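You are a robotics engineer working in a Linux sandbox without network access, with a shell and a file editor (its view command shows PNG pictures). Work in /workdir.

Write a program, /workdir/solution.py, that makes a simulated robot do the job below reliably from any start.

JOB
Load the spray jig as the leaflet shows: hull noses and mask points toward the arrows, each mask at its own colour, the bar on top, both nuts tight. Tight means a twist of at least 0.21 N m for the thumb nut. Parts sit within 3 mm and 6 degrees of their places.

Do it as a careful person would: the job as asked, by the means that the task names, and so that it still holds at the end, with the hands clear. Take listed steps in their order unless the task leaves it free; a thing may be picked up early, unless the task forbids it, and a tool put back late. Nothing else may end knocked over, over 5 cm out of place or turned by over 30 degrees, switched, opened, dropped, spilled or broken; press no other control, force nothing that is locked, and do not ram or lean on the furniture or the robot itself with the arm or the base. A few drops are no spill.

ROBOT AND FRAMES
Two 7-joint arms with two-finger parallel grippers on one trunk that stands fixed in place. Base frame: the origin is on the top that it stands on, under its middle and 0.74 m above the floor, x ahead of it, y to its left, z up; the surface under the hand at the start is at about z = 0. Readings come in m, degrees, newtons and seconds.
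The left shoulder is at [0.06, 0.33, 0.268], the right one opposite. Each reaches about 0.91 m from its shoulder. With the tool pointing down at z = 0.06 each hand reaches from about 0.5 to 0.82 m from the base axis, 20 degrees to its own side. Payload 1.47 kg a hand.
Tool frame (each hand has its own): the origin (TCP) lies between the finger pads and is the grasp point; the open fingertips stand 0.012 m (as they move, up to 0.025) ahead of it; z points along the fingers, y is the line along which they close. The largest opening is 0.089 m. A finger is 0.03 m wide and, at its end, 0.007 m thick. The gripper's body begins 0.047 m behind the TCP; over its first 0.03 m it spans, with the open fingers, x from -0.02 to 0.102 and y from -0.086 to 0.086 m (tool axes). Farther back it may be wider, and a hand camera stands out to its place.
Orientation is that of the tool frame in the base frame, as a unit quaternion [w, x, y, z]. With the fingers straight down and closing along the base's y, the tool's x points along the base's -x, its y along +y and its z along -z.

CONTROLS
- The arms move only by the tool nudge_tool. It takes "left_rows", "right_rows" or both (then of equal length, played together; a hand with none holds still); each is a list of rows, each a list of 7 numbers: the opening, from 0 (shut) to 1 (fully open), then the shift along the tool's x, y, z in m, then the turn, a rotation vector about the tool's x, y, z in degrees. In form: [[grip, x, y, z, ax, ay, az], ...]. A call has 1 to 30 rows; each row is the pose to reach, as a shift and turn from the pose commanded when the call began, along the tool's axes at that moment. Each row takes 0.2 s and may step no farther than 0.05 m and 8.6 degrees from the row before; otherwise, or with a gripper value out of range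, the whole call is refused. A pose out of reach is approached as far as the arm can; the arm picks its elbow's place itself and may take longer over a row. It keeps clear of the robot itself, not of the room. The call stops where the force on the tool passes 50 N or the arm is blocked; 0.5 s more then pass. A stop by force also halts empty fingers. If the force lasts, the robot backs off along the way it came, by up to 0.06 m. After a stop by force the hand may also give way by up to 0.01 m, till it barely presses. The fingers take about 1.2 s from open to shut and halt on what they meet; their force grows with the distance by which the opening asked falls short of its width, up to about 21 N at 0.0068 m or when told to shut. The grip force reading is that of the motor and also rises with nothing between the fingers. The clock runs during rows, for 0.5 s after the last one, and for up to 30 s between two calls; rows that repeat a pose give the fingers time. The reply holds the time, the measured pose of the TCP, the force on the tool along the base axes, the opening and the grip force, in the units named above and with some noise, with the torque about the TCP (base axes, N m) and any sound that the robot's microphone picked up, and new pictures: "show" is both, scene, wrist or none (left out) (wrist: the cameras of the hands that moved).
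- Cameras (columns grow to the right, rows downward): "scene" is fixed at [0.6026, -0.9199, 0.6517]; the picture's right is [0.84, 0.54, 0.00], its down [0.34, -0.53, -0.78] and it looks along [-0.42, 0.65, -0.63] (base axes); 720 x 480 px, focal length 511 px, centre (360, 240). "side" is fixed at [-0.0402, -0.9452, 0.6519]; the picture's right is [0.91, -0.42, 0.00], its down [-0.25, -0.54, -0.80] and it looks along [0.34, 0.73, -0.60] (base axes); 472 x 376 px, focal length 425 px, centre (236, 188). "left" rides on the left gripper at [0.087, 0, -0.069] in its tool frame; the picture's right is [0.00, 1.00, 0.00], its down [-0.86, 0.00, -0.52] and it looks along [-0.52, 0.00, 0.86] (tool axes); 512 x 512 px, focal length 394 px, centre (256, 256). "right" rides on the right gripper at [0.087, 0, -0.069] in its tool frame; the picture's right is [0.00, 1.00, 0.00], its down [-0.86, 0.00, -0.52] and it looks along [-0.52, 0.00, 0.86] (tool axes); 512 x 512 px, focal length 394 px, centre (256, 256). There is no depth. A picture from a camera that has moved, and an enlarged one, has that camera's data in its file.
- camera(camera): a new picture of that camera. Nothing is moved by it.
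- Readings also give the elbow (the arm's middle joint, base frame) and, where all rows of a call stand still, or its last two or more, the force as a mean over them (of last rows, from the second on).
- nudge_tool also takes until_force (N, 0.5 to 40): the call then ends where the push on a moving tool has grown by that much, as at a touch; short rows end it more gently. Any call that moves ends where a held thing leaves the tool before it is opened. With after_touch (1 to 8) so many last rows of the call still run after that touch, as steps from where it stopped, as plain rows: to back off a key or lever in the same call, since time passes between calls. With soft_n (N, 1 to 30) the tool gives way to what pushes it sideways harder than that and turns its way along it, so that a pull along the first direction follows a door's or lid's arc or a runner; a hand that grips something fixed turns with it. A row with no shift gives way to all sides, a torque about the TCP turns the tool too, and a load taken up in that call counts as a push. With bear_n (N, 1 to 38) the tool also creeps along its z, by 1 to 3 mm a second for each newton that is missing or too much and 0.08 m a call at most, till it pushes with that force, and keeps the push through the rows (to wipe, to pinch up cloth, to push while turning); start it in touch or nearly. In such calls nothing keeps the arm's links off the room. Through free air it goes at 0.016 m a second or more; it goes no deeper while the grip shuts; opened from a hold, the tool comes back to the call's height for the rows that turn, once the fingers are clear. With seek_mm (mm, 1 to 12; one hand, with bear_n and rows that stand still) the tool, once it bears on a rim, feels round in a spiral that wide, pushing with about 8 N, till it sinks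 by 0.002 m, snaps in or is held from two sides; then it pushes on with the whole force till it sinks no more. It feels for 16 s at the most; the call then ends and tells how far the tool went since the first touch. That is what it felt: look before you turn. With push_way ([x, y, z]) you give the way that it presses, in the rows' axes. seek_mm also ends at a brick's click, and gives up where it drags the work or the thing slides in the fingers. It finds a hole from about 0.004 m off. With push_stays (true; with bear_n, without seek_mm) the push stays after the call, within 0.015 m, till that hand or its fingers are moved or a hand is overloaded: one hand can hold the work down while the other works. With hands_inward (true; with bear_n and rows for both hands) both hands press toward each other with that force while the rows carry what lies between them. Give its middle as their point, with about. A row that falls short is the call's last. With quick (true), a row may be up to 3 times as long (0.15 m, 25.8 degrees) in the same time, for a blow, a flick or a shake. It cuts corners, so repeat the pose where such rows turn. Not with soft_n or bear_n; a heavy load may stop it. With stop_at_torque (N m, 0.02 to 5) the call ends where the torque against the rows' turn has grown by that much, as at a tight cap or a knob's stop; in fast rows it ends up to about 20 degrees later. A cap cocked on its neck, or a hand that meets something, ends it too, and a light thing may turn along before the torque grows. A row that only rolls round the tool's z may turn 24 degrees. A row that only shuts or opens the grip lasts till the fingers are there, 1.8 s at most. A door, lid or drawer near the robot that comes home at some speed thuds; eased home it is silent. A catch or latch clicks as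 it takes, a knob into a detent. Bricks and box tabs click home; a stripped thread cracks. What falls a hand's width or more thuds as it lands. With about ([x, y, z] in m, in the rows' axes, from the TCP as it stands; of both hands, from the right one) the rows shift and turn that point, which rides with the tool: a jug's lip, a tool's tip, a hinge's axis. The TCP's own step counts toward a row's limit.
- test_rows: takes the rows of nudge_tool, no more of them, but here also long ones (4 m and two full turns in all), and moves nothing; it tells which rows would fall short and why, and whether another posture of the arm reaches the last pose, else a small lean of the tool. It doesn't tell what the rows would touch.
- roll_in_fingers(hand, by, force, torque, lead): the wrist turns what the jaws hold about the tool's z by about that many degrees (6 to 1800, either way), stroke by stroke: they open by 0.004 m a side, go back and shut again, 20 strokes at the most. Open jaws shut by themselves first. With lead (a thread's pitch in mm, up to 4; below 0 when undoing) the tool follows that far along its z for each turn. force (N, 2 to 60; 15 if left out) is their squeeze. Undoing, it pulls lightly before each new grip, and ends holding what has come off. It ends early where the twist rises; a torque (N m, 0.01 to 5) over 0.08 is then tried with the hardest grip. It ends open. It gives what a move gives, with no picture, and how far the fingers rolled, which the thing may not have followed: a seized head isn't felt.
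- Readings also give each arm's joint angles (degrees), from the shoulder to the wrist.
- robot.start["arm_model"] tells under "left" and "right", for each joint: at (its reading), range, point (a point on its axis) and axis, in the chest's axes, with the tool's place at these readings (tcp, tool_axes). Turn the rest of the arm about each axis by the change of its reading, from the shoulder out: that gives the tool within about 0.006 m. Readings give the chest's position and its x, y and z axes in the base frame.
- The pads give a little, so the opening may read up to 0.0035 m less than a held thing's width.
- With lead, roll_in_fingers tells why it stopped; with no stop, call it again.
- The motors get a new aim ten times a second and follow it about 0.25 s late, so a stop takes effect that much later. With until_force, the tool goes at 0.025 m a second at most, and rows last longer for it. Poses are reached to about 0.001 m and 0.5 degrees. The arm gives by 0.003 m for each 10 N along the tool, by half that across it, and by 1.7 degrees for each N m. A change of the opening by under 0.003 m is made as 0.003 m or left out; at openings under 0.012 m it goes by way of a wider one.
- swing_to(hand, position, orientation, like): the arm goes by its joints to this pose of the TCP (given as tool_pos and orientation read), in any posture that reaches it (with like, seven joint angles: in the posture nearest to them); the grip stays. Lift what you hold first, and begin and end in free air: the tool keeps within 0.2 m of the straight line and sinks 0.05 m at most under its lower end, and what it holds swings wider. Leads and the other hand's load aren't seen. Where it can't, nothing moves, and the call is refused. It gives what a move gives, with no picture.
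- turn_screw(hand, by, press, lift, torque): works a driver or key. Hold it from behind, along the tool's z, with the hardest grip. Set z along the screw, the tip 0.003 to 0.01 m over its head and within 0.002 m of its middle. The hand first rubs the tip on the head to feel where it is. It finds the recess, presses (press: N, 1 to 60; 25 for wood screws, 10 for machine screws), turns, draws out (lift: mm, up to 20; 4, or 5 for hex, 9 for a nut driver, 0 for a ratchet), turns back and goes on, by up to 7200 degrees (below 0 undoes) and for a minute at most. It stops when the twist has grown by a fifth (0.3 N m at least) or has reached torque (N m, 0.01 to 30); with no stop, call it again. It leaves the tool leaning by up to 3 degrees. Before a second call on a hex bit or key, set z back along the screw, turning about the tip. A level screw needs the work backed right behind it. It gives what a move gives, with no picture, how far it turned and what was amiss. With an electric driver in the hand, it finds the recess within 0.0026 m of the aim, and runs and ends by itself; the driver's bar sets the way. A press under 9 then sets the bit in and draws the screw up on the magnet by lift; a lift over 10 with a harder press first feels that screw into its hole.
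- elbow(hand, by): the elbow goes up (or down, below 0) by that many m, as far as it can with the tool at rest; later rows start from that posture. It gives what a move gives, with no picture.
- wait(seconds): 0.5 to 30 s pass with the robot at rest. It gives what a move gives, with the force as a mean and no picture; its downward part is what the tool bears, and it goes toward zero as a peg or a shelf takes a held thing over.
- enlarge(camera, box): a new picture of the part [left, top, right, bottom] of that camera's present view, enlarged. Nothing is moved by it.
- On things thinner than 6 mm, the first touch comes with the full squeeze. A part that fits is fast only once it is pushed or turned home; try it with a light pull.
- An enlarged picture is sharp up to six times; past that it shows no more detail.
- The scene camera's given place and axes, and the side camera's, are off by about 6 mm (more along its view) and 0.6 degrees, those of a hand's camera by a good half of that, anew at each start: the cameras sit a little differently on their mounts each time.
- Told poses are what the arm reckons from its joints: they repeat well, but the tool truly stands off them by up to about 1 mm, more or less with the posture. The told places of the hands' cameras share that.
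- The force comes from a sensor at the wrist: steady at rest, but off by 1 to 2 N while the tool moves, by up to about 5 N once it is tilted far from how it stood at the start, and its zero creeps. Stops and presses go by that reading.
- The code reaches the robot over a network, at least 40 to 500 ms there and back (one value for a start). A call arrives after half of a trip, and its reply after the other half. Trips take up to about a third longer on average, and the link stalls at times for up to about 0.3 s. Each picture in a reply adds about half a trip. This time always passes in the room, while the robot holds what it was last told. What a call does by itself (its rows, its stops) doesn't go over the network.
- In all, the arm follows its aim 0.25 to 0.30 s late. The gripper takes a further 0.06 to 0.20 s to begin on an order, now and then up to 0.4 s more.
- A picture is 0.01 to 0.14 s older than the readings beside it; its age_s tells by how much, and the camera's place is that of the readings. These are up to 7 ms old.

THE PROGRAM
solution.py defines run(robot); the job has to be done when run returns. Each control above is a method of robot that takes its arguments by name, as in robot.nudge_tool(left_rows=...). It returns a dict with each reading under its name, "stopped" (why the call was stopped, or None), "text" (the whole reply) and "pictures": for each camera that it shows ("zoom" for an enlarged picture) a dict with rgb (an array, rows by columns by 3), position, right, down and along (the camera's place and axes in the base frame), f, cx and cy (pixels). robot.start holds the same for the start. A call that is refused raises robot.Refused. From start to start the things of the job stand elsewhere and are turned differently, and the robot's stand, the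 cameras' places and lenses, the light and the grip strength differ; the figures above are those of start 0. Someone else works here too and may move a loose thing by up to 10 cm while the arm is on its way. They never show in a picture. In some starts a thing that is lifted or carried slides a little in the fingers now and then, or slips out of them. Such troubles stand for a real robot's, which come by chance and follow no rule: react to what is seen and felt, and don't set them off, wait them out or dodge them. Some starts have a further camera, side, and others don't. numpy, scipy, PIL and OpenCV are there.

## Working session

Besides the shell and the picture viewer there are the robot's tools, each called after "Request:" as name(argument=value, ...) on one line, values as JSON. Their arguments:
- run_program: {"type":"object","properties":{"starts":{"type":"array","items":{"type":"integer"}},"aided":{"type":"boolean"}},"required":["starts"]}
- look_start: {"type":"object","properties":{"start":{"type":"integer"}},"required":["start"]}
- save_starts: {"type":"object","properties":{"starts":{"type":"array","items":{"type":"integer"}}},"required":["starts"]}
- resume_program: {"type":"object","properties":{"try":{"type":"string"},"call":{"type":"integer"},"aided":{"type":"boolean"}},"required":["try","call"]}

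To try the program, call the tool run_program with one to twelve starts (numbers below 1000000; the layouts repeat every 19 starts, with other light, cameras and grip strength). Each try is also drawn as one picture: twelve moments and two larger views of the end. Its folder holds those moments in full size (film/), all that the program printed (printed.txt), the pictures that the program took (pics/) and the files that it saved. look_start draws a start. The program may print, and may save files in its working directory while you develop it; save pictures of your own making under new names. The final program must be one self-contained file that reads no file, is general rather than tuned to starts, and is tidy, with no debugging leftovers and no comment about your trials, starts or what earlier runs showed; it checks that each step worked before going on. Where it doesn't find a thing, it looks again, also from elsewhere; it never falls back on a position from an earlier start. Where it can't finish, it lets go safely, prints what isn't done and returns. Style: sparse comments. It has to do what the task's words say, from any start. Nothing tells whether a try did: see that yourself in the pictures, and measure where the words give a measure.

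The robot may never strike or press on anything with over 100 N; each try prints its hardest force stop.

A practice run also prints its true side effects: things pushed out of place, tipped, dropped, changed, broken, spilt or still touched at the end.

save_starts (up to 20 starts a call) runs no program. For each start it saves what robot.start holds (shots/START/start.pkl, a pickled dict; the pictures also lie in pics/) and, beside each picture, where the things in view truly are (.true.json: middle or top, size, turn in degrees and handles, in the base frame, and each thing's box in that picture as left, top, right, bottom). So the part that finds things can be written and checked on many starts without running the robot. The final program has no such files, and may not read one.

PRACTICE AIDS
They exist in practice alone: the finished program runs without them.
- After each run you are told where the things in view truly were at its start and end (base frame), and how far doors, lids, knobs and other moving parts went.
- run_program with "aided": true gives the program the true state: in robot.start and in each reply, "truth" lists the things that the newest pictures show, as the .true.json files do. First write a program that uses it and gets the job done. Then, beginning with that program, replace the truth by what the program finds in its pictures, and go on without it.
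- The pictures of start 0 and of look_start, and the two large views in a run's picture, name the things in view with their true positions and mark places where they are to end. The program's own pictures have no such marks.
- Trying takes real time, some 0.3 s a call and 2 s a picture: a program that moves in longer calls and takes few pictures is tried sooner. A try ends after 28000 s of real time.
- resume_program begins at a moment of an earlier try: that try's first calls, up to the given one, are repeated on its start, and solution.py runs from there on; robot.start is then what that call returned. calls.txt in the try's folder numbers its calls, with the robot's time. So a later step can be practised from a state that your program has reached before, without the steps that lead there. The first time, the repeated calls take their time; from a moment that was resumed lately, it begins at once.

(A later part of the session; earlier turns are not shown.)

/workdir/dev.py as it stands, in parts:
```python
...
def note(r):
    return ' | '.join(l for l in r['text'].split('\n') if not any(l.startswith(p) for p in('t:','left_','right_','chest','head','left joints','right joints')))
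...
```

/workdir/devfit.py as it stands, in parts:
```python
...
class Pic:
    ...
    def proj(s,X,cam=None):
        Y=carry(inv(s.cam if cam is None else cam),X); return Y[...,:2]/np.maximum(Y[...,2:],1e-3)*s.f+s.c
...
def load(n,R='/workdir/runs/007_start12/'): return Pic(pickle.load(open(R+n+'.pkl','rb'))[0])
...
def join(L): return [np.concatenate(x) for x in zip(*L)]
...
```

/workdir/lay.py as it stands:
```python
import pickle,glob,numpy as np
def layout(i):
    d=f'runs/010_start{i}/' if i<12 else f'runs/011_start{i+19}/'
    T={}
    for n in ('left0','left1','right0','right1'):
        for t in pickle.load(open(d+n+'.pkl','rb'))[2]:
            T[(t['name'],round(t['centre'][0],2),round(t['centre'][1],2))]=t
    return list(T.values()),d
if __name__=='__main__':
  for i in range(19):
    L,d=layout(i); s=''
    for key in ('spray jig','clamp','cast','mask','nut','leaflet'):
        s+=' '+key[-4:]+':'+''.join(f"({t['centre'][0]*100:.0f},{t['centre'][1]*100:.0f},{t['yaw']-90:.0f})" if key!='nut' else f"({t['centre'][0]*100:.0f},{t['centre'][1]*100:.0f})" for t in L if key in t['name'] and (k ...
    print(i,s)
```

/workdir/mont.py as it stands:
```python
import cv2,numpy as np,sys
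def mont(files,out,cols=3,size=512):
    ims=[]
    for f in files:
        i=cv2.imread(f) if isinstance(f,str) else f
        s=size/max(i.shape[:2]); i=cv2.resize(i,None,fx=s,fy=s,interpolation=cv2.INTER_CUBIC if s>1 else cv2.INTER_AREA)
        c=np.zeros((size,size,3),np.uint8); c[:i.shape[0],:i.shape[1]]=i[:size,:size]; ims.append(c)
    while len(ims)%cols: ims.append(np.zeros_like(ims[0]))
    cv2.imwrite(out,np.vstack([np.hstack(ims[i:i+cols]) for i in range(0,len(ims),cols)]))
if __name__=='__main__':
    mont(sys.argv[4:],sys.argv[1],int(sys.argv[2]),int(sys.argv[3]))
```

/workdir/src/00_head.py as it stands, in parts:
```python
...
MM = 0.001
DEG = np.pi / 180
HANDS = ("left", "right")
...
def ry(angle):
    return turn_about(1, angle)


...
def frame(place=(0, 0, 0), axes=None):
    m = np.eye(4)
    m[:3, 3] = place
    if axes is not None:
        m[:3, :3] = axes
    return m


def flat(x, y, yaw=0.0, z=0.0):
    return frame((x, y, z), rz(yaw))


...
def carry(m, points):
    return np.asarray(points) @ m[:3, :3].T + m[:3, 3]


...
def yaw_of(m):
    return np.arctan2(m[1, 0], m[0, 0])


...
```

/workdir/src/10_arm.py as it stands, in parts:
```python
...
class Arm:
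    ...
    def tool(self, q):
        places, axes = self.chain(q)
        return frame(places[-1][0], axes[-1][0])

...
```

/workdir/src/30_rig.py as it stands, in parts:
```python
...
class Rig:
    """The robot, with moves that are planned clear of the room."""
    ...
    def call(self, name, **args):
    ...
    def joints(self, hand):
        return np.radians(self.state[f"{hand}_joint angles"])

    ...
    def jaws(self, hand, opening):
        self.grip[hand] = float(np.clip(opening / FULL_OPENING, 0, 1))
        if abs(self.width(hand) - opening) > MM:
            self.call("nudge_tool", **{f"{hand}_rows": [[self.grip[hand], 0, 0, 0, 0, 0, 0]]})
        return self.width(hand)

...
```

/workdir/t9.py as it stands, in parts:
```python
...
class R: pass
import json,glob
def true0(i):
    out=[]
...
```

```bash
cd /workdir && grep -v "^down\|^hover" runs/015_start1/printed.txt | cut -c1-230 | sed 's/stopped in row.*/STOP/' | head -70; R=runs/015_start1; python3 mont.py v/a.png 4 450 $R/m1_near.png $R/m1_hover.png $R/m1_low.png $R/m2_after.png $R/b_near.png $R/b_hover.png $R/b_low.png $R/b_watch.png $R/n_near.png $R/n_hover.png $R/n_low.png $R/n_after.png
```

```text
h0 plan 5.0 [ 43.   5. -54. 129.   6.  48. -15.] [  42.  -23.  -11.  155.   -6.   48. -145.]
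   swing 24.1 [ 0.  0.  0. -0. -0. -0.  0.] 0.0496
   swing 26.3 [ 0.  0.  0. -0. -0.  0.  0.] 0.0496
seat left 33.8 [0.3346 0.1701 0.0459] err [-0.6  0.1 -0.1] [-0.11 -0.11  0.11] F [-0.2  0.4  1. ] M [-0.07, 0.08, 0.0] w 0.0496 21.0 STOP
  TRUTH [('plain sa', [-5.0, -90.0, 25.0], -90.0, 0, [0.014, 0.036])]
  TRUTH [('spray ji', [5.0, 0.0, 41.0], -90.0, 0, [0.0, 0.083])]
h1 plan 10.4 [  74.   61. -120.  157. -128.  -74.  -45.] [ 101.   44.  -84.  117. -131.  -67.   -5.]
   swing 59.4 [-0. -1.  1. -0. -1.  1.  1.] 0.05
seat left 73.4 [0.3345 0.0797 0.0462] err [-0.5  1.2 -0.4] [ 0.    0.   -0.11] F [0.3 1.  0.4] M [-0.07, 0.09, -0.03] w 0.0496 21.0 STOP
  TRUTH [('plain sa', [-5.0, -90.0, 25.0], -90.0, 0, [0.014, 0.036]), ('plain sa', [-5.0, 0.0, 25.0], -90.0, 0, [0.014, 0.036])]
  TRUTH [('spray ji', [5.0, 0.0, 41.0], -90.0, 0, [0.0, 0.083])]
h2 plan 7.8 [ 59.  30. -96. 134.  37.  56. 115.] [137.  28. -90. 130.  35.  55.  25.]
   swing 102.1 [ 0. -1.  0.  0. -1. -0.  0.] 0.0496
seat left 111.7 [ 0.3335 -0.0098  0.0458] err [ 0.5 -0.2  0. ] [ 0.    0.   -0.11] F [0.  0.4 1. ] M [-0.01, 0.09, 0.01] w 0.0496 21.5 STOP
  TRUTH [('plain sa', [-5.0, -90.0, 25.0], -90.0, 0, [0.014, 0.036]), ('plain sa', [-5.0, 0.0, 25.0], -90.0, 0, [0.014, 0.036]), ('plain sa', [-4.0, 89.0, 25.0], -90.0, 0, [0.014, 0.036])]
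  TRUTH [('spray ji', [5.0, 0.0, 41.0], -90.0, 0, [0.0, 0.083])]
m0 plan 6.8 [73. 46.  2. 63. -1. 71. 45.] [ 38. -27.  -7. 157.  -4.  50. -55.]
   swing 137.1 [-2.  0.  2. -0. -1.  0.  0.] 0.018
   swing 139.2 [-1.  0.  0. -0.  0.  0. -0.] 0.018
seat left 147.8 [0.3173 0.1698 0.067 ] err [ 0.2 -0.3 -0.2] [ 0.08 -0.24 -0.16] F [-0.2  0.7  0.5] M [-0.09, 0.02, 0.01] w 0.018 22.2 STOP
  TRUTH [('green sp', [-1.0, -90.0, 42.0], -90.0, 0, [0.028, 0.057])]
  TRUTH [('plain sa', [-5.0, -90.0, 25.0], -90.0, 0, [0.014, 0.036]), ('plain sa', [-5.0, 0.0, 25.0], -90.0, 0, [0.014, 0.036]), ('plain sa', [-4.0, 89.0, 25.0], -90.0, 0, [0.014, 0.036])]
  TRUTH [('spray ji', [5.0, 0.0, 41.0], -90.0, 0, [0.0, 0.083])]
m1 plan 3.5 [ 56.  20.  15. 106.  -6.  55. -15.] [  46.  -15.   -2.  147.   -1.   48. -135.]
   swing 166.8 [-4.  0.  4. -0. -0.  0.  0.] 0.018
   swing 168.9 [-0. -0. -0.  0. -0. -0. -0.] 0.018
seat left 177.3 [0.3148 0.0801 0.0672] err [ 0.2  0.1 -0.4] [ 0.11 -0.23  0.  ] F [0.5 0.3 0.5] M [-0.03, 0.06, 0.0] w 0.018 22.4 STOP
  TRUTH [('green sp', [-1.0, -90.0, 42.0], -90.0, 0, [0.028, 0.057]), ('brown sp', [3.0, 0.0, 42.0], -90.0, 0, [0.028, 0.057])]
  TRUTH [('plain sa', [-5.0, -90.0, 25.0], -90.0, 0, [0.014, 0.036]), ('plain sa', [-2.0, 0.0, 25.0], -90.0, 0, [0.014, 0.036]), ('plain sa', [-4.0, 89.0, 25.0], -90.0, 0, [0.014, 0.036])]
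  TRUTH [('spray ji', [5.0, 0.0, 41.0], -90.0, 0, [0.0, 0.083])]
m2 plan 6.9 [ 64.  41.  -1.  73.   1.  67. -15.] [ 100.   -3.  -47.  134.   -3.   48. -125.]
   swing 199.8 [-3. -1.  4.  0. -1. -0.  1.] 0.018
   swing 201.7 [-13.   0.  13.   0.   1.   0.  -1.] 0.018
seat left 215.4 [ 0.3171 -0.0085  0.0666] err [-0.1 -0.5  0.2] [-0.23  0.11  0.34] F [0.4 0.  0.3] M [-0.11, 0.04, 0.0] w 0.018 22.5 STOP
  TRUTH [('green sp', [-1.0, -90.0, 42.0], -90.0, 0, [0.028, 0.057]), ('brown sp', [3.0, 0.0, 42.0], -90.0, 0, [0.028, 0.057]), ('white sp', [0.0, 89.0, 42.0], -90.0, 0, [0.028, 0.057])]
  TRUTH [('plain sa', [-5.0, -90.0, 25.0], -90.0, 0, [0.014, 0.036]), ('plain sa', [-2.0, 0.0, 25.0], -90.0, 0, [0.014, 0.036]), ('plain sa', [-4.0, 89.0, 25.0], -90.0, 0, [0.014, 0.036])]
  TRUTH [('spray ji', [5.0, 0.0, 41.0], -90.0, 0, [0.0, 0.083])]
b plan 3.8 [ -3.   7.  36. 127.  -5.  47. -55.] [ 13. -17.  31. 147.  12.  49. -55.]
   swing 232.8 [ 1.  0. -1. -0. -1. -0.  1.] 0.0241
low left 239.8 [0.3169 0.0799 0.1154] err [ 0.1  0.1 -0.4] [-0.16  0.16  0.08] F [ 0.2  0.2 -2.1] M [-0.04, 0.03, 0.0] w 0.0241 22.2 
the right hand can't get there
seat left 243.3 [0.3171 0.08   0.083 ] err [ 0.  -0.1  0. ] [-0.24  0.08  0.08] F [ 0.1  0.4 -2.3] M [-0.06, 0.03, 0.0] w 0.0241 21.8 STOP
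  TRUTH [('clamp ba', [-1.0, 1.0, 63.0], -90.0, 0, [0.057, 0.069])]
  TRUTH [('spray ji', [5.0, 0.0, 41.0], -90.0, 0, [0.0, 0.083])]
n plan 3.8 [ 61.  24.  -5. 101.   2.  55. -35.] [ 76.   7. -19. 123.   3.  50. -35.]
   swing 260.1 [-3. -0.  3.  0. -1. -0.  1.] 0.0299
seat left 270.5 [ 0.3169 -0.068   0.1032] err [0.  0.1 6.9] [ 0.08  0.24 -0.32] F [-1.1 -1.3 -1.8] M [-0.14, 0.15, 0.0] w 0.0299 21.8 STOP
roll left 300.1 [ 0.3168 -0.0676  0.1014] err [-0.4  0.2  8.7] [0.08 0.57 0.16] F [ 0.22  0.39 -0.34] M [-0.06, -0.01, -0.01] w 0.0449 0.0 fingers rolled: 360.0 | strokes: 4
[ 71.9  11.  -15.  126.1   4.2  43.1 -35.6] [ 52.7  10.6   4.5 126.6  -0.9  42.2 -32.4] {'stopped': None, 't': 300.1, 'fingers rolled': 360.0, 'strokes': 4, 'pictures': {}}
  TRUTH [('thumb nu', [0.0, 148.0, 83.0], 57.0, 0, [0.075, 0.09])]
roll left 365.6 [ 0.3169 -0.0675  0.0979] err [-0.5  0.1 12.2] [  0.51   0.71 130.96] F [ 0.39  0.39 -0.48] M [-0.01, 0.05, 0.0] w 0.0449 0.1 fingers rolled: 1030.0 | strokes: 7
[ 52.7  10.6   4.5 126.6  -0.9  42.2 -32.4] [  14.    15.3   43.8  126.3  -14.6   43.  -153.5] {'stopped': None, 't': 365.6, 'fingers rolled': 1030.0, 'strokes': 7, 'pictures': {}}
  TRUTH [('thumb nu', [0.0, 148.0, 79.0], 107.0, 0, [0.071, 0.086])]
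roll left 451.0 [ 0.317  -0.0677  0.0944] err [-0.3  0.  15.7] [ -0.56   0.56 103.78] F [ 0.27  0.55 -0.37] M [-0.1, 0.08, 0.0] w 0.0452 0.0 fingers rolled: 926.0 | strokes: 8
[  14.    15.3   43.8  126.3  -14.6   43.  -153.5] [  10.8   17.5   47.3  125.4  -17.7   44.3 -124. ] {'stopped': None, 't': 451.0, 'fingers rolled': 926.0, 'strokes': 8, 'pictures': {}}
  TRUTH [('thumb nu', [0.0, 148.0, 76.0], 30.0, 0, [0.069, 0.084])]
roll left 488.8 [ 0.3169 -0.0687  0.094 ] err [ 0.7  0.1 16.1] [ -0.41   0.24 -13.07] F [ 0.39  0.53 -0.6 ] M [-0.11, 0.05, 0.0] w 0.0445 0.0 fingers rolled: 243.0 | strokes: 4 | stopped: the twist at the wrist rose to the torque 
[  10.8   17.5   47.3  125.4  -17.7   44.3 -124. ] [ 26.3  13.9  31.3 126.   -9.8  42.4 -12.8] {'stopped': 'the twist at the wrist rose to the torque asked for', 't': 488.8, 'fingers rolled': 243.0, 'strokes': 4, 'pictures': {}}
  TRUTH [('thumb nu', [0.0, 148.0, 76.0], 30.0, 0, [0.069, 0.084])]
  TRUTH [('thumb nu', [0.0, 148.0, 76.0], 30.0, 0, [0.069, 0.084])][ WARN:0@0.082] global loadsave.cpp:275 findDecoder imread_('runs/015_start1/b_watch.png'): can't open/read file: check file path/integrity
Traceback (most recent call last):
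  File "/workdir/mont.py", line 11, in <module>
    mont(sys.argv[4:],sys.argv[1],int(sys.argv[2]),int(sys.argv[3]))
    ~~~~^^^^^^^^^^^^^^^^^^^^^^^^^^^^^^^^^^^^^^^^^^^^^^^^^^^^^^^^^^^^
  File "/workdir/mont.py", line 6, in mont
    s=size/max(i.shape[:2]); i=cv2.resize(i,None,fx=s,fy=s,interpolation=cv2.INTER_CUBIC if s>1 else cv2.INTER_AREA)
               ^^^^^^^
AttributeError: 'NoneType' object has no attribute 'shape'
```

View /workdir/v/a.png

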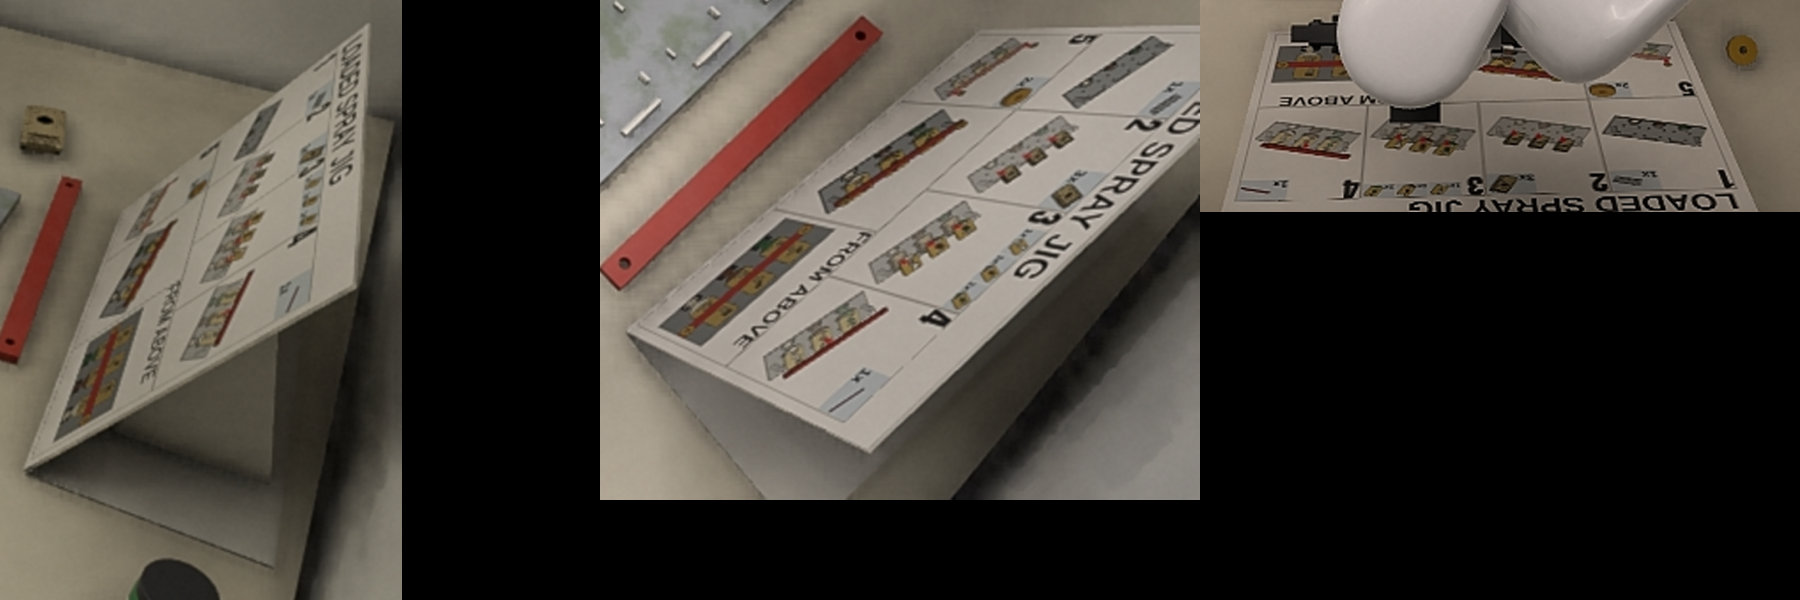

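```bash
cd /workdir && R=runs/015_start1; python3 mont.py v/a.png 4 450 $R/m1_near.png $R/m1_hover.png $R/m1_low.png $R/m2_after.png $R/b_near.png $R/b_hover.png $R/b_low.png $R/b_after.png $R/n_near.png $R/n_hover.png $R/n_low.png $R/n_after.png; tail -22 $R/calls.txt | tr '\n' ';'
```

```text
210 260.1 s swing_to;211 261.2 s nudge_tool;212 262.3 s nudge_tool;213 263.3 s nudge_tool;214 264.4 s nudge_tool;215 265.5 s nudge_tool;216 265.6 s camera;217 267.0 s nudge_tool;218 268.1 s nudge_tool;219 268.2 s camera;220 270.5 s nudge_tool;221 300.1 s roll_in_fingers;222 300.2 s camera;223 365.6 s roll_in_fingers;224 365.7 s camera;225 451.0 s roll_in_fingers;226 451.2 s camera;227 488.8 s roll_in_fingers;228 488.9 s camera;229 490.3 s nudge_tool;230 491.9 s nudge_tool;231 492.1 s camera;
```

View /workdir/v/a.png

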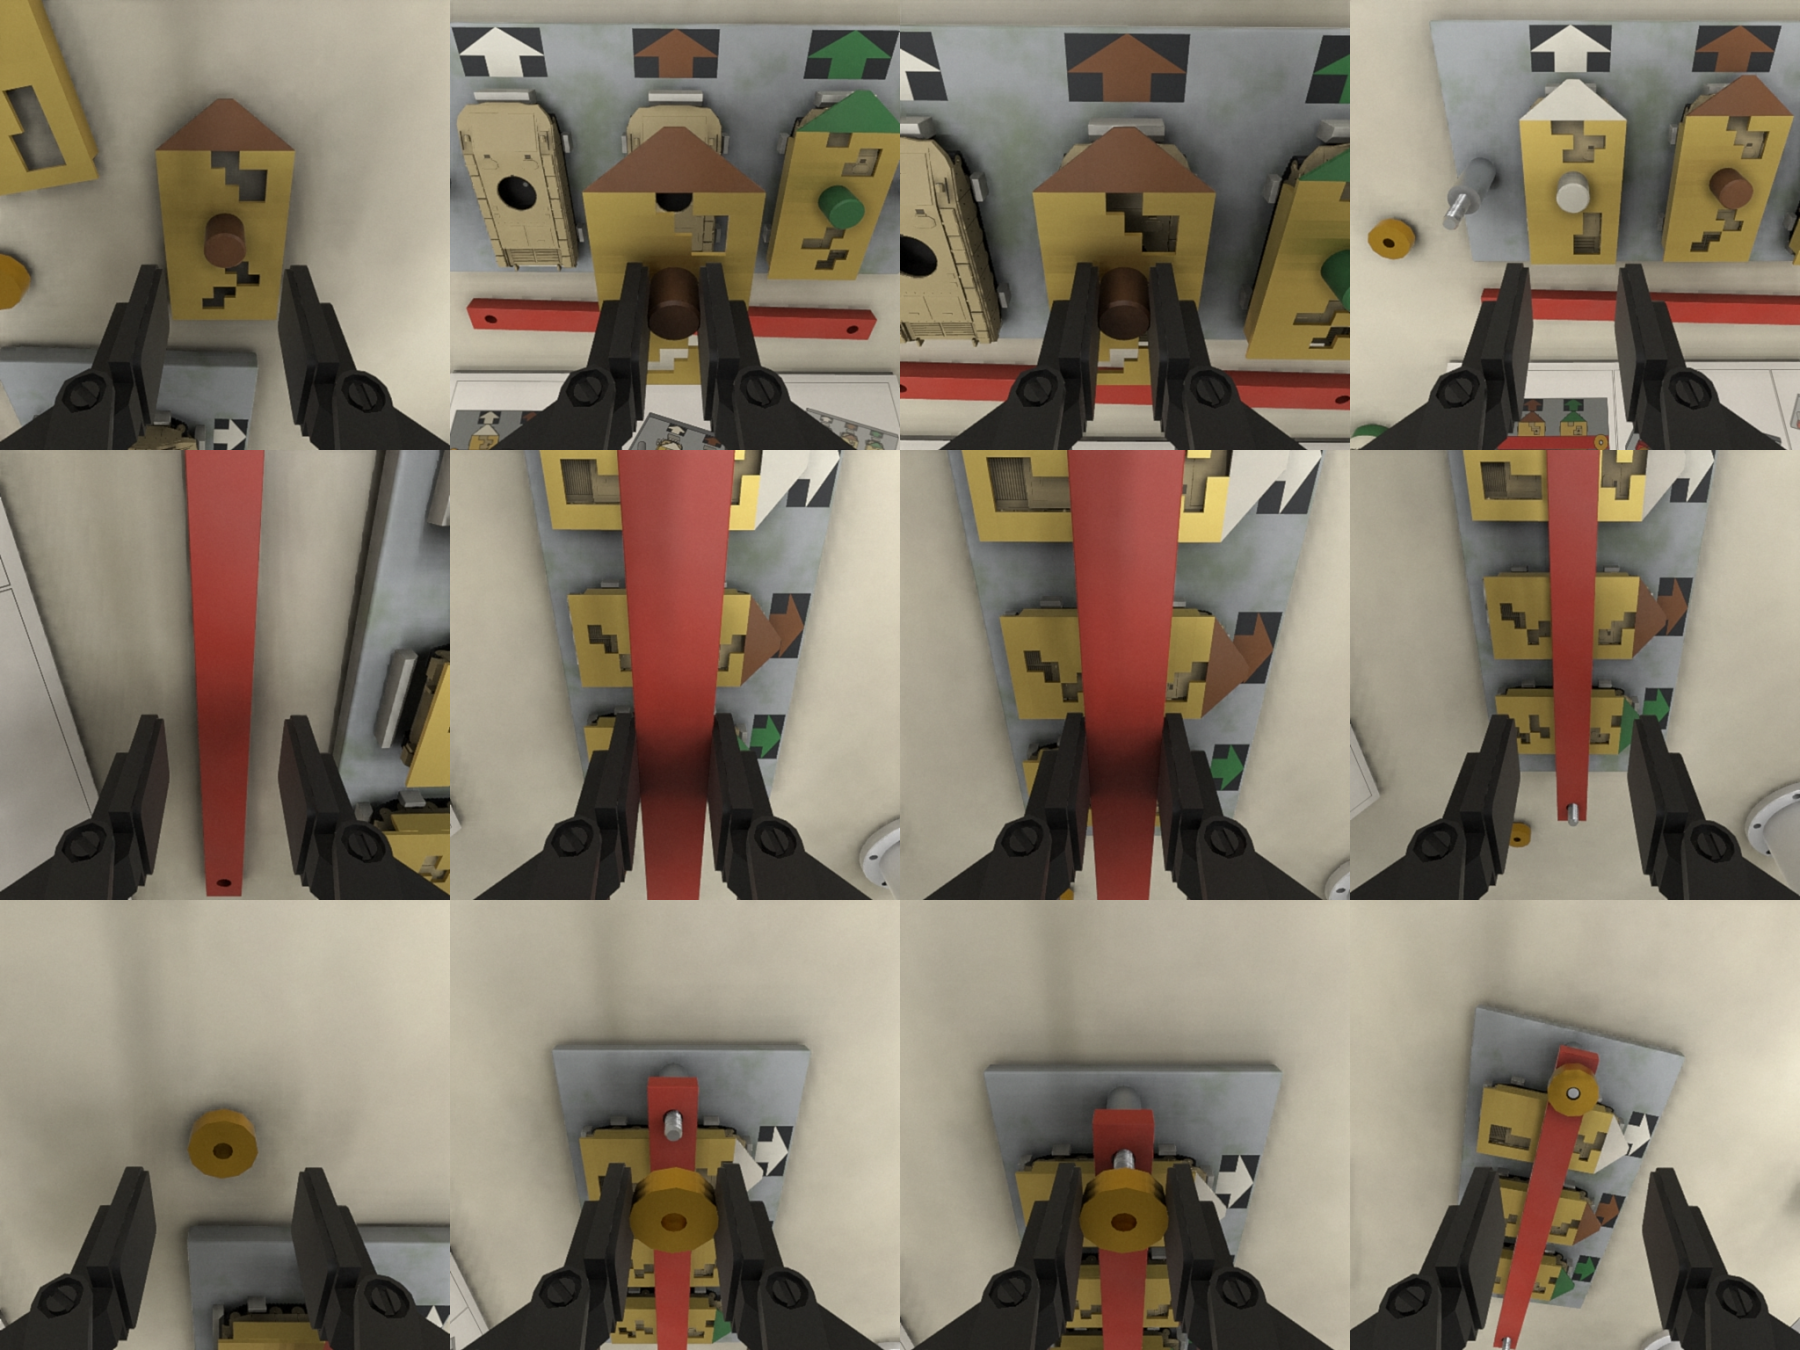

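```bash
cd /workdir && cp main.py main_mech.py && cat > main.py <<'E'
def run(robot):
    class Room:
        def tall(s): return []
    g=Rig(robot,Room()); h='left'
    def show():
        t=g.call('camera',camera=h)['truth']; print('   ',[(x['centre'],x['yaw'],{k:v for k,v in x.items() if k not in('centre','yaw','name','size','box','tilt','foot_top_z')}) for x in t if 'nut' in x['name'] and x['centre'][2]>.05])
    def roll(**k):
        r=g.call('roll_in_fingers',hand=h,**k); print(k,r['t'],g.tool(h)[:3,3],round(yaw_of(g.tool(h))/DEG),np.degrees(g.joints(h)).round(),note(r)); g.aim[h]=g.tool(h); show(); return r
    def twist(sign,limit,n=8,step=3):
        g.jaws(h,0); g.call('wait',seconds=.5); m0=g.state[h+'_moment'][2]; out=[]
        for i in range(n):
            r=g.call('nudge_tool',left_rows=[[0,0,0,0,0,0,sign*step]]*2); out.append((round(yaw_of(g.tool(h))/DEG,1),round(r[h+'_moment'][2]-m0,2),r[h+'_width']))
            if abs(out[-1][1])>limit: break
        print('twist',sign,m0,out); g.jaws(h,.045); g.aim[h]=g.tool(h); show()
    roll(by=700,lead=1.25,torque=0.3,force=30)
    twist(1,0.1,10,12)
    twist(1,0.25,12,3)
    twist(1,0.45,14,3)
    roll(by=360,lead=1.25,torque=0.3,force=30)
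    twist(-1,0.6,14,3)
    roll(by=360,lead=1.25,torque=0.3,force=30)
    roll(by=360,lead=1.25,torque=0.45,force=30)
    twist(-1,0.6,14,3)
E
cat src/00_head.py src/10_arm.py src/30_rig.py dev.py main.py > solution.py
```

```text
(no output)
```

Request:
resume_program(try="015_start1", call=223, aided=true)

```text
start 1: the program ran to its end; ended at 576 s after 92 calls; force stops 0; side effects: none; picture: runs/016_start1/film.png
truly, at the start (base frame, m): spray jig middle [0.312, 0.08, 0.041], turned -90.0 degrees; plain sand casting middle [0.514, 0.414, 0.011], turned 90.0 degrees; green spray mask middle [0.242, -0.318, 0.015], turned -30.0 degrees; plain sand casting middle [0.241, 0.362, 0.011], turned -49.0 degrees; brown spray mask middle [0.257, -0.179, 0.015], turned 2.0 degrees; plain sand casting middle [0.423, 0.557, 0.011], turned 86.0 degrees; white spray mask middle [0.352, -0.253, 0.015], turned 12.0 degrees; clamp bar middle [0.446, 0.08, 0.006], turned -92.0 degrees; thumb nut middle [0.379, 0.348, 0.008], turned -71.0 degrees; thumb nut middle [0.373, -0.143, 0.008], turned 57.0 degrees; spray jig leaflet middle [0.615, 0.08, 0.133], turned -90.0 degrees; green paint jar middle [0.656, -0.24, 0.036], turned -102.0 degrees; brown paint jar middle [0.668, -0.315, 0.036], turned -88.0 degrees; white paint jar middle [0.656, -0.39, 0.036], turned -74.0 degrees
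truly, at the end (base frame, m): spray jig middle [0.311, 0.08, 0.041], turned -90.0 degrees; plain sand casting middle [0.321, 0.17, 0.025], turned -90.0 degrees; green spray mask middle [0.317, 0.17, 0.042], turned -91.0 degrees; plain sand casting middle [0.318, 0.08, 0.025], turned -90.0 degrees; brown spray mask middle [0.314, 0.08, 0.042], turned -90.0 degrees; plain sand casting middle [0.319, -0.009, 0.025], turned -90.0 degrees; white spray mask middle [0.315, -0.009, 0.042], turned -90.0 degrees; clamp bar middle [0.317, 0.079, 0.063], turned -90.0 degrees; thumb nut middle [0.379, 0.348, 0.008], turned -71.0 degrees; thumb nut middle [0.315, -0.068, 0.076], turned 29.0 degrees; spray jig leaflet middle [0.615, 0.08, 0.133], turned -90.0 degrees; green paint jar middle [0.656, -0.24, 0.036], turned -102.0 degrees; brown paint jar middle [0.668, -0.315, 0.036], turned -88.0 degrees
(np.float64(78.1), 0.03, 0.0299), (np.float64(78.1), 0.02, 0.0299)]
    [([0.315, -0.068, 0.076], 46.0, {})]
twist 1 -0.01 [(np.float64(78.6), 0.01, 0.0299), (np.float64(78.6), 0.01, 0.0299), (np.float64(78.6), 0.01, 0.0299), (np.float64(78.6), 0.02, 0.0299), (np.float64(78.6), 0.01, 0.0299), (np.float64(78.6), 0.01, 0.0299), (np.float64(78.6), 0.02, 0.0299), (np.float64(78.6), 0.0, 0.0299), (np.float64(78.6), 0.03, 0.0299), (np.float64(78.6), 0.01, 0.0299), (np.float64(78.6), 0.01, 0.0299), (np.float64(78.6), 0.03, 0.0299), (np.float64(78.6), 0.03, 0.0299), (np.float64(78.6), 0.04, 0.0299)]
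    [([0.315, -0.068, 0.076], 46.0, {})]
{'by': 360, 'lead': 1.25, 'torque': 0.3, 'force': 30} 489.0 [ 0.3153 -0.0676  0.0952] -74 [-16.  75.  94. 120. -75.  86.  30.] fingers rolled: 27.0 | strokes: 2 | stopped: the twist at the wrist rose to the torque asked for
    [([0.315, -0.068, 0.076], 31.0, {})]
twist -1 0.08 [(np.float64(-72.0), -0.35, 0.0292), (np.float64(-69.0), -0.21, 0.0292), (np.float64(-65.8), -0.18, 0.0292), (np.float64(-62.9), -0.12, 0.0292), (np.float64(-59.6), -0.08, 0.0292), (np.float64(-56.8), -0.14, 0.0292), (np.float64(-53.6), -0.11, 0.0292), (np.float64(-50.8), -0.05, 0.0292), (np.float64(-47.5), -0.09, 0.0292), (np.float64(-44.7), -0.1, 0.0292), (np.float64(-41.5), -0.1, 0.0292), (np.float64(-38.8), -0.09, 0.0292), (np.float64(-35.7), -0.1, 0.0292), (np.float64(-32.8), -0.09, 0.0292)]
    [([0.315, -0.068, 0.076], 71.0, {})]
{'by': 360, 'lead': 1.25, 'torque': 0.3, 'force': 30} 523.0 [ 0.3156 -0.0678  0.0949] -16 [-17.  64.  89. 121. -68.  75.  85.] fingers rolled: 30.0 | strokes: 2 | stopped: the twist at the wrist rose to the torque asked for
    [([0.315, -0.068, 0.076], 32.0, {})]
{'by': 360, 'lead': 1.25, 'torque': 0.45, 'force': 30} 556.9 [ 0.3162 -0.0678  0.0939] 164 [ -14.   41.   77.  123.  -49.   57. -104.] fingers rolled: 360.0 | strokes: 5
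    [([0.315, -0.068, 0.076], 27.0, {})]
twist -1 -0.13 [(np.float64(166.4), -0.14, 0.0292), (np.float64(169.6), -0.07, 0.0296), (np.float64(172.5), -0.04, 0.0296), (np.float64(175.8), -0.03, 0.0299), (np.float64(178.6), 0.0, 0.0299), (np.float64(-178.1), 0.08, 0.0296), (np.float64(-175.0), 0.12, 0.0296), (np.float64(-172.2), 0.13, 0.0292), (np.float64(-169.2), 0.0, 0.0292), (np.float64(-166.4), -0.09, 0.0289), (np.float64(-163.4), -0.12, 0.0292), (np.float64(-160.3), -0.06, 0.0296), (np.float64(-157.3), -0.06, 0.0296), (np.float64(-154.2), 0.02, 0.0296)]
    [([0.315, -0.068, 0.076], 29.0, {})]
```

```bash
cd /workdir && sed 's/np.float64//g' runs/016_start1/printed.txt | head -8 | cut -c1-420; R=runs/016_start1; ls $R/film | head -20
```

```text
{'by': 700, 'lead': 1.25, 'torque': 0.3, 'force': 30} 418.5 [ 0.3169 -0.0678  0.0952] 159 [  10.   17.   48.  126.  -18.   44. -130.] fingers rolled: 700.0 | strokes: 5
    [([0.317, -0.068, 0.077], 127.0, {})]
twist 1 0.0 [((147.3), -0.03, 0.0299), ((135.2), -0.01, 0.0299), ((123.1), 0.03, 0.0299), ((111.2), -0.01, 0.0299), ((99.3), 0.01, 0.0299), ((87.2), 0.01, 0.0299), ((78.1), -0.02, 0.0299), ((78.2), -0.02, 0.0299), ((78.2), -0.01, 0.0299), ((78.2), -0.01, 0.0299)]
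    [([0.315, -0.068, 0.076], 46.0, {})]
twist 1 -0.01 [((78.1), 0.01, 0.0299), ((78.1), 0.01, 0.0299), ((78.1), 0.02, 0.0299), ((78.1), 0.01, 0.0299), ((78.1), 0.02, 0.0299), ((78.1), 0.03, 0.0299), ((78.1), 0.02, 0.0299), ((78.1), 0.02, 0.0299), ((78.1), 0.02, 0.0299), ((78.1), 0.02, 0.0299), ((78.1), 0.03, 0.0299), ((78.1), 0.02, 0.0299)]
    [([0.315, -0.068, 0.076], 46.0, {})]
twist 1 -0.01 [((78.6), 0.01, 0.0299), ((78.6), 0.01, 0.0299), ((78.6), 0.01, 0.0299), ((78.6), 0.02, 0.0299), ((78.6), 0.01, 0.0299), ((78.6), 0.01, 0.0299), ((78.6), 0.02, 0.0299), ((78.6), 0.0, 0.0299), ((78.6), 0.03, 0.0299), ((78.6), 0.01, 0.0299), ((78.6), 0.01, 0.0299), ((78.6), 0.03, 0.0299), ((78.6), 0.03, 0.0299), ((78.6), 0.04, 0.0299)]
    [([0.315, -0.068, 0.076], 46.0, {})]
00_0s.png
01_24s.png
02_46s.png
03_69s.png
04_91s.png
05_117s.png
06_139s.png
07_174s.png
08_217s.png
09_271s.png
10_441s.png
11_576s.png
```

```bash
cd /workdir && cat > t12.py <<'E'
from devfit import *
from lay import layout
def pose(t): return flat(*t['centre'][:2],(t['yaw']-90)*DEG)
def feat(rgb):
    l=np.log(rgb+6.); return np.stack([l[...,0]-l[...,1],l[...,2]-l[...,1],l.mean(-1)],-1)
S={}
for i in range(19):
    L,d=layout(i)
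    for h in HANDS:
        raw,st,T=pickle.load(open(d+h+'0.pkl','rb')); p=Pic(raw); f=feat(cv2.GaussianBlur(p.rgb,(0,0),1.0))
        X=np.stack([*np.meshgrid(np.arange(.15,.55,.01),np.arange(-.2,.12,.01)*(1 if h=='left' else -1)+(.33 if h=='left' else -.33)),],-1); X=np.dstack([X,0*X[...,0]]).reshape(-1,3)
        uv=p.proj(X).astype(int); v=f[uv[:,1].clip(0,511),uv[:,0].clip(0,511)]
        v=f[100:330,40:470].reshape(-1,3); H,e0,e1=np.histogram2d(v[:,0],v[:,1],[np.arange(-.5,.5,.01),np.arange(-.8,.4,.01)])
        near=f[300:400,150:360].reshape(-1,3)
        side=f[200:310,(30 if h=='left' else 290):(200 if h=='left' else 400)].reshape(-1,3)
        if h=='left': 
            X=np.array([[x,y,0] for x in np.arange(.1,.5,.02) for y in np.arange(.38,.48,.01)])
        else: X=np.array([[x,y,0] for x in np.arange(.15,.5,.02) for y in np.arange(-.36,-.26,.01)])
        uv=p.proj(X).astype(int); ref=np.median(f[uv[:,1],uv[:,0]],0); S.setdefault('REF',[]).append(ref)
        def add(n,M,pts):
            uv=p.proj(carry(M,np.array(pts)*MM))
            if (uv>5).all() and (uv[:,0]<505).all() and (uv[:,1]<320).all():
                S.setdefault(n,[]).append(np.median(f[uv[:,1].astype(int),uv[:,0].astype(int)],0)-ref)
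        for t in T:
            M=pose(t); n=t['name']
            if 'cast' in n: add('deck',M,[(-22,0,21),(-25,10,21),(-25,-10,21),(28,0,20),(25,10,20)]); add('hole',M,[(4,0,21)]); add('grille',M,[(-42,8,19),(-42,-8,19)])
            if 'mask' in n: add('yellow',M,[(x,y,11) for x in(-45,-20,10,25) for y in(-20,20)]); add(n[:5]+'pt',M,[(45,0,11),(44,4,11),(44,-4,11)]); add(n[:5]+'knob',M,[(0,0,29)])
            if 'nut' in n: add('nut',M,[(9,0,15),(-9,0,15),(0,9,15),(0,-9,15),(7,7,15)])
            if 'bar' in n: 
                for s in (-1,1): add('bar',M,[(0,s*y,12) for y in(60,90,120)])
            if n=='spray jig':
                M=M@flat(-.005,0)
                for y in (-90,0,90):
                    add('plate',M,[(x,y,14) for x in (-40,-20,0,20,40)]); add(f'arrow{y}',M,[(70,y,14)])
            if 'jar' in n: add('lid',M,[(0,0,72)])
            if n=='spray jig leaflet': 
                for s in (-1,1): add('leaf',M@frame((0,0,.133),ry(-36*DEG)),[(0,s*y,z) for y in (120,150,190) for z in (-150,-100,-50,0,30)])
for k,v in S.items():
    v=np.array(v); print(f'{k:10s}',len(v),' | '.join(' '.join(f'{x:5.2f}' for x in np.percentile(v[:,c],[0,10,50,90,100])) for c in range(3)))
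for d,names in (('runs/015_start1/',['h0_pre','h0_near','m0_pre','m1_near','b_near','n_near','n_low']),('runs/010_start1/',['left0'])):
  for n in names:
    p=load(n,d); f=feat(cv2.GaussianBlur(p.rgb,(0,0),1.0)); print(n,np.median(f[10:90,360:500].reshape(-1,3) if n!='left0' else f[250:300,150:220].reshape(-1,3),0),p.rgb.mean())
E
python3 t12.py
```

```text
REF        38 -0.04  0.01  0.05  0.08  0.11 | -0.26 -0.17 -0.14 -0.08 -0.02 |  4.68  4.81  5.01  5.17  5.28
deck       23  0.05  0.05  0.06  0.07  0.07 | -0.18 -0.17 -0.16 -0.14 -0.13 | -0.36 -0.34 -0.27 -0.08 -0.04
hole       29 -0.05 -0.04  0.01  0.08  0.09 | -0.22 -0.13  0.03  0.09  0.13 | -2.01 -1.92 -1.53 -1.10 -0.41
grille     31  0.05  0.05  0.06  0.06  0.07 | -0.16 -0.16 -0.13 -0.11 -0.10 | -0.68 -0.58 -0.45 -0.29 -0.22
bar        57  0.58  0.62  0.68  0.77  0.80 | -0.05 -0.04  0.01  0.04  0.07 | -0.79 -0.72 -0.48 -0.33 -0.26
nut        45  0.03  0.14  0.19  0.21  0.23 | -0.86 -0.84 -0.77 -0.59 -0.20 | -0.77 -0.62 -0.27 -0.07  0.14
yellow     20  0.05  0.08  0.09  0.09  0.10 | -0.48 -0.47 -0.44 -0.40 -0.38 | -0.27 -0.17 -0.05  0.02  0.04
whitept    14 -0.05 -0.02 -0.01 -0.01 -0.00 | -0.00  0.02  0.03  0.04  0.04 |  0.06  0.06  0.11  0.16  0.27
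whiteknob  12 -0.01 -0.01 -0.01  0.00  0.03 | -0.13 -0.02  0.01  0.03  0.04 | -0.02  0.06  0.11  0.14  0.21
greenpt    8 -0.39 -0.39 -0.37 -0.25 -0.05 | -0.38 -0.29 -0.24 -0.21 -0.21 | -0.70 -0.69 -0.64 -0.50 -0.35
greenknob  8 -0.38 -0.37 -0.32 -0.13 -0.04 | -0.43 -0.40 -0.30 -0.24 -0.22 | -0.70 -0.69 -0.61 -0.55 -0.51
brownpt    8  0.09  0.18  0.23  0.25  0.25 | -0.16 -0.14 -0.11 -0.08 -0.02 | -0.69 -0.67 -0.60 -0.34 -0.17
brownknob  8  0.19  0.21  0.24  0.25  0.26 | -0.35 -0.32 -0.17 -0.14 -0.13 | -0.90 -0.77 -0.63 -0.43 -0.42
h0_pre [ 0.038 -0.12   4.976] 112.41233
h0_near [ 0.036 -0.109  5.045] 110.19736
m0_pre [ 0.037 -0.1    5.285] 139.9984
m1_near [ 0.037 -0.104  5.202] 116.545135
b_near [ 0.035 -0.093  4.985] 103.91154
n_near [ 0.035 -0.108  5.281] 130.05215
n_low [ 0.039 -0.104  5.201] 124.37606
left0 [ 0.038 -0.126  4.876] 109.37265
```

```bash
cd /workdir && python3 - <<'E'
s=open('t12.py').read()
s=s.replace("for t in T:","for t in L+[t for t in json.load(open(f'shots/{i}/pics/000_scene.true.json'))['things'] if t['name'] in ('spray jig leaflet',) or 'jar' in t['name']]:").replace("from lay","import json\nfrom lay").replace("(uv[:,1]<320).all()","((uv[:,1]<320)|(abs(uv[:,0]-256)<140)&(uv[:,1]<440)).all()")
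s=s.replace("add('plate',M,[(x,y,14) for x in (-40,-20,0,20,40)])","[add('plate',M,[(x,y,14)]) for x in (-40,-20,0,20,40)]; add('patch',M,[(63,y+16,14)]); add('patch2',M,[(79,y+17,14)])")
s=s.replace("for k,v in S.items():","        if h=='left': add('wall',np.eye(4),[(850,y,0) for y in (450,500,550)])\nfor k,v in S.items():\n    if k[:3] in('dec','hol','gri','bar','nut','yel','whi','gre','bro'): continue")
s=s[:s.index("for d,names in")]
exec(s)
E
python3 mont.py v/a.png 4 450 runs/010_start{0,3,5,8}/right0.png runs/010_start{0,3,5,8}/right1.png
```

```text
REF        38 -0.04  0.01  0.05  0.08  0.11 | -0.26 -0.17 -0.14 -0.08 -0.02 |  4.68  4.81  5.01  5.17  5.28
plate      330 -0.10 -0.08 -0.06 -0.05 -0.03 |  0.01  0.04  0.10  0.12  0.14 | -0.37 -0.21 -0.03  0.11  0.22
leaf       41 -0.02 -0.02 -0.01 -0.01  0.00 |  0.04  0.04  0.06  0.07  0.08 | -0.20 -0.16  0.01  0.16  0.25
wall       19 -0.04 -0.03 -0.03 -0.02 -0.02 |  0.05  0.05  0.06  0.07  0.07 | -0.25 -0.17 -0.09 -0.01  0.02
patch      43 -0.22 -0.13 -0.05  0.06  0.20 | -0.06 -0.00  0.09  0.12  0.13 | -0.89 -0.84 -0.57  0.06  0.14
patch2     43 -0.39 -0.13 -0.04  0.04  0.23 | -0.17 -0.01  0.06  0.11  0.12 | -0.92 -0.77 -0.37 -0.01  0.45
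arrow0     16  0.17  0.20  0.27  0.28  0.29 | -0.17 -0.15 -0.13 -0.06 -0.02 | -0.76 -0.65 -0.49 -0.34 -0.25
arrow90    13 -0.05 -0.03 -0.02 -0.02 -0.02 |  0.03  0.04  0.06  0.06  0.06 | -0.10  0.03  0.17  0.36  0.36
lid        51 -0.06 -0.04 -0.03 -0.01  0.00 |  0.06  0.09  0.11  0.12  0.13 | -1.43 -1.38 -1.34 -1.24 -1.17
arrow-90   17 -0.50 -0.49 -0.47 -0.41 -0.36 | -0.27 -0.27 -0.25 -0.21 -0.16 | -0.60 -0.60 -0.48 -0.33 -0.24
```

View /workdir/v/a.png

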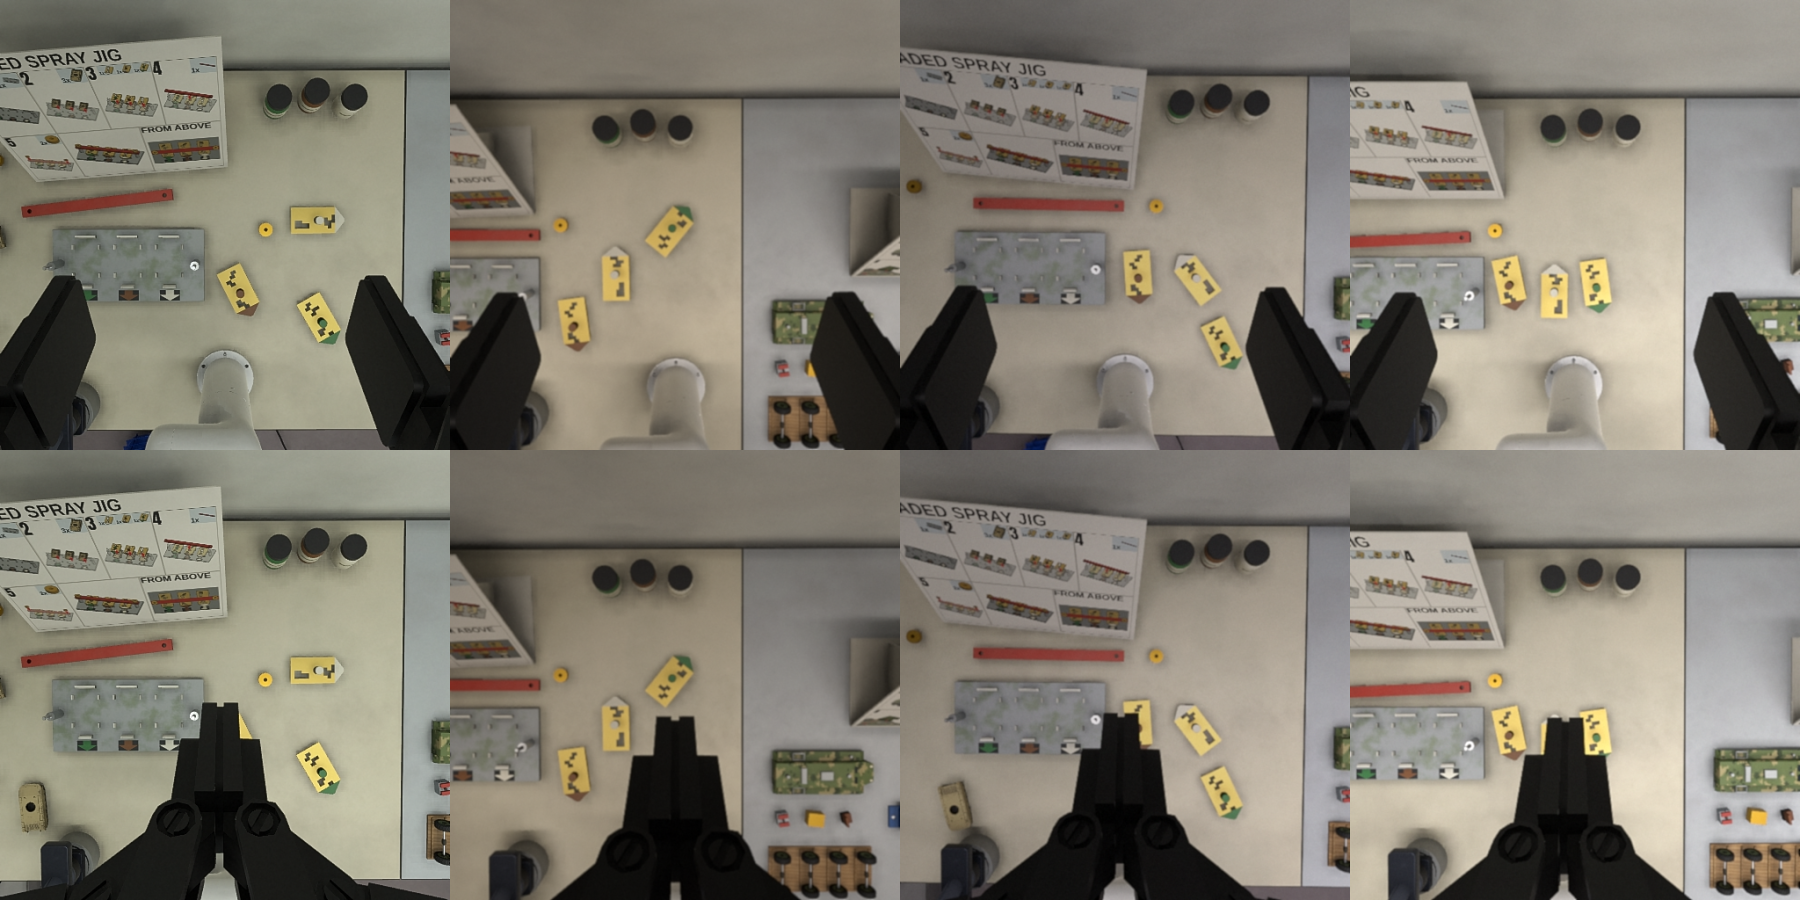

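```bash
cd /workdir && cat t2.py | cut -c1-260 | head -30; R=runs/015_start1; python3 mont.py v/a.png 4 450 $R/h0_near.png $R/h0_hover.png $R/h0_low.png $R/h0_after.png $R/h1_near.png $R/h1_hover.png $R/h1_low.png $R/h2_after.png
```

```text
from devfit import *
G0=dict(Lf=79,Lr=77,W=164,z=14.2,a0=55,a1=78,aw=22,sh=65.2,sw=9,hw=22,tip=78,
  f1=49,fw=14,fh=10,r1=-65.5,rw=22,rh=8.5,p1=21,p2=-40,pl=5,po=30,ph=8)
def jig(Lf,Lr,W,z,a0,a1,aw,sh,sw,hw,tip,f1,fw,fh,r1,rw,rh,p1,p2,pl,po,ph):
    S=poly(rect(-Lr,Lf,-W,W),z,(12,20,12,20),tint=(-1,0,1.1),m=.04,prof=((0,0),(1,-1.5),(1,-z)))
    for y in (-90,0,90):
        S+=poly(rect(a0,a1,y-aw,y+aw),z,(5,0,5,0),tint=(-1,-1,-1))
        S+=[seg((a1,y-aw,z),(a1,y-8,z),3,tint=(-1,-1,-1),m=.2),seg((a1,y+8,z),(a1,y+aw,z),3,tint=(-1,-1,-1),m=.2)]
        S+=[seg((a0,y+aw,z),(a0,y+sw,z),3,tint=(-1,-1,-1),m=.2),seg((a0,y-sw,z),(a0,y-aw,z),3,tint=(-1,-1,-1),m=.2)]
        S+=poly([(a0,y-sw),(sh,y-sw),(sh,y-hw),(tip,y),(sh,y+hw),(sh,y+sw),(a0,y+sw)],z,(3,3,6,6,3,3,0),tint=(1,1,.5),m=.2)
        k=dict(tint=(1,1,1),m=.3)
        S+=poly(rect(f1-2.5,f1,y-fw,y+fw),z+fh,(1,4,1,0),**k)+poly(rect(r1,r1+2.5,y-rw,y+rw),z+rh,(1,0,1,5),**k)
        for p in (p1,p2):
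            S+=poly(rect(p-pl,p+pl,y+po-2,y+po),z+ph,(0,1,2,1),**k)+poly(rect(p-pl,p+pl,y-po,y-po+2),z+ph,(2,1,0,1),**k)
    return join(S)
if __name__=='__main__':
    pics=[load(f'J{i}') for i in range(18)]
    x=np.r_[-3e-3,-4e-3,-.3e-3,-.004,0,.002,.3115,.1797,np.pi+.002]
    free=[k for k in G0 if k not in 'a0 z'.split()]
    x,g,ms=bundle(pics,jig,G0,free,x[6:9],rngs=(5,3,2),cam=x[:6],thr=4)
    x,g,ms=bundle(pics,jig,g,free,x[6:9],rngs=(3,2,2),cam=x[:6],own=1.0,thr=4)
    o=x[9+len(free):].reshape(-1,6); print(np.c_[o[:,:3]/MM,o[:,3:]/DEG][-4:])
    pickle.dump((x,g,[p.cam for p in pics]),open('v/cal12.pkl','wb'))
    cv2.imwrite('v/a.png',np.hstack([draw(pics[i],flat(*x[6:9]),jig(**g),ms[i]) for i in (9,16)]))
```

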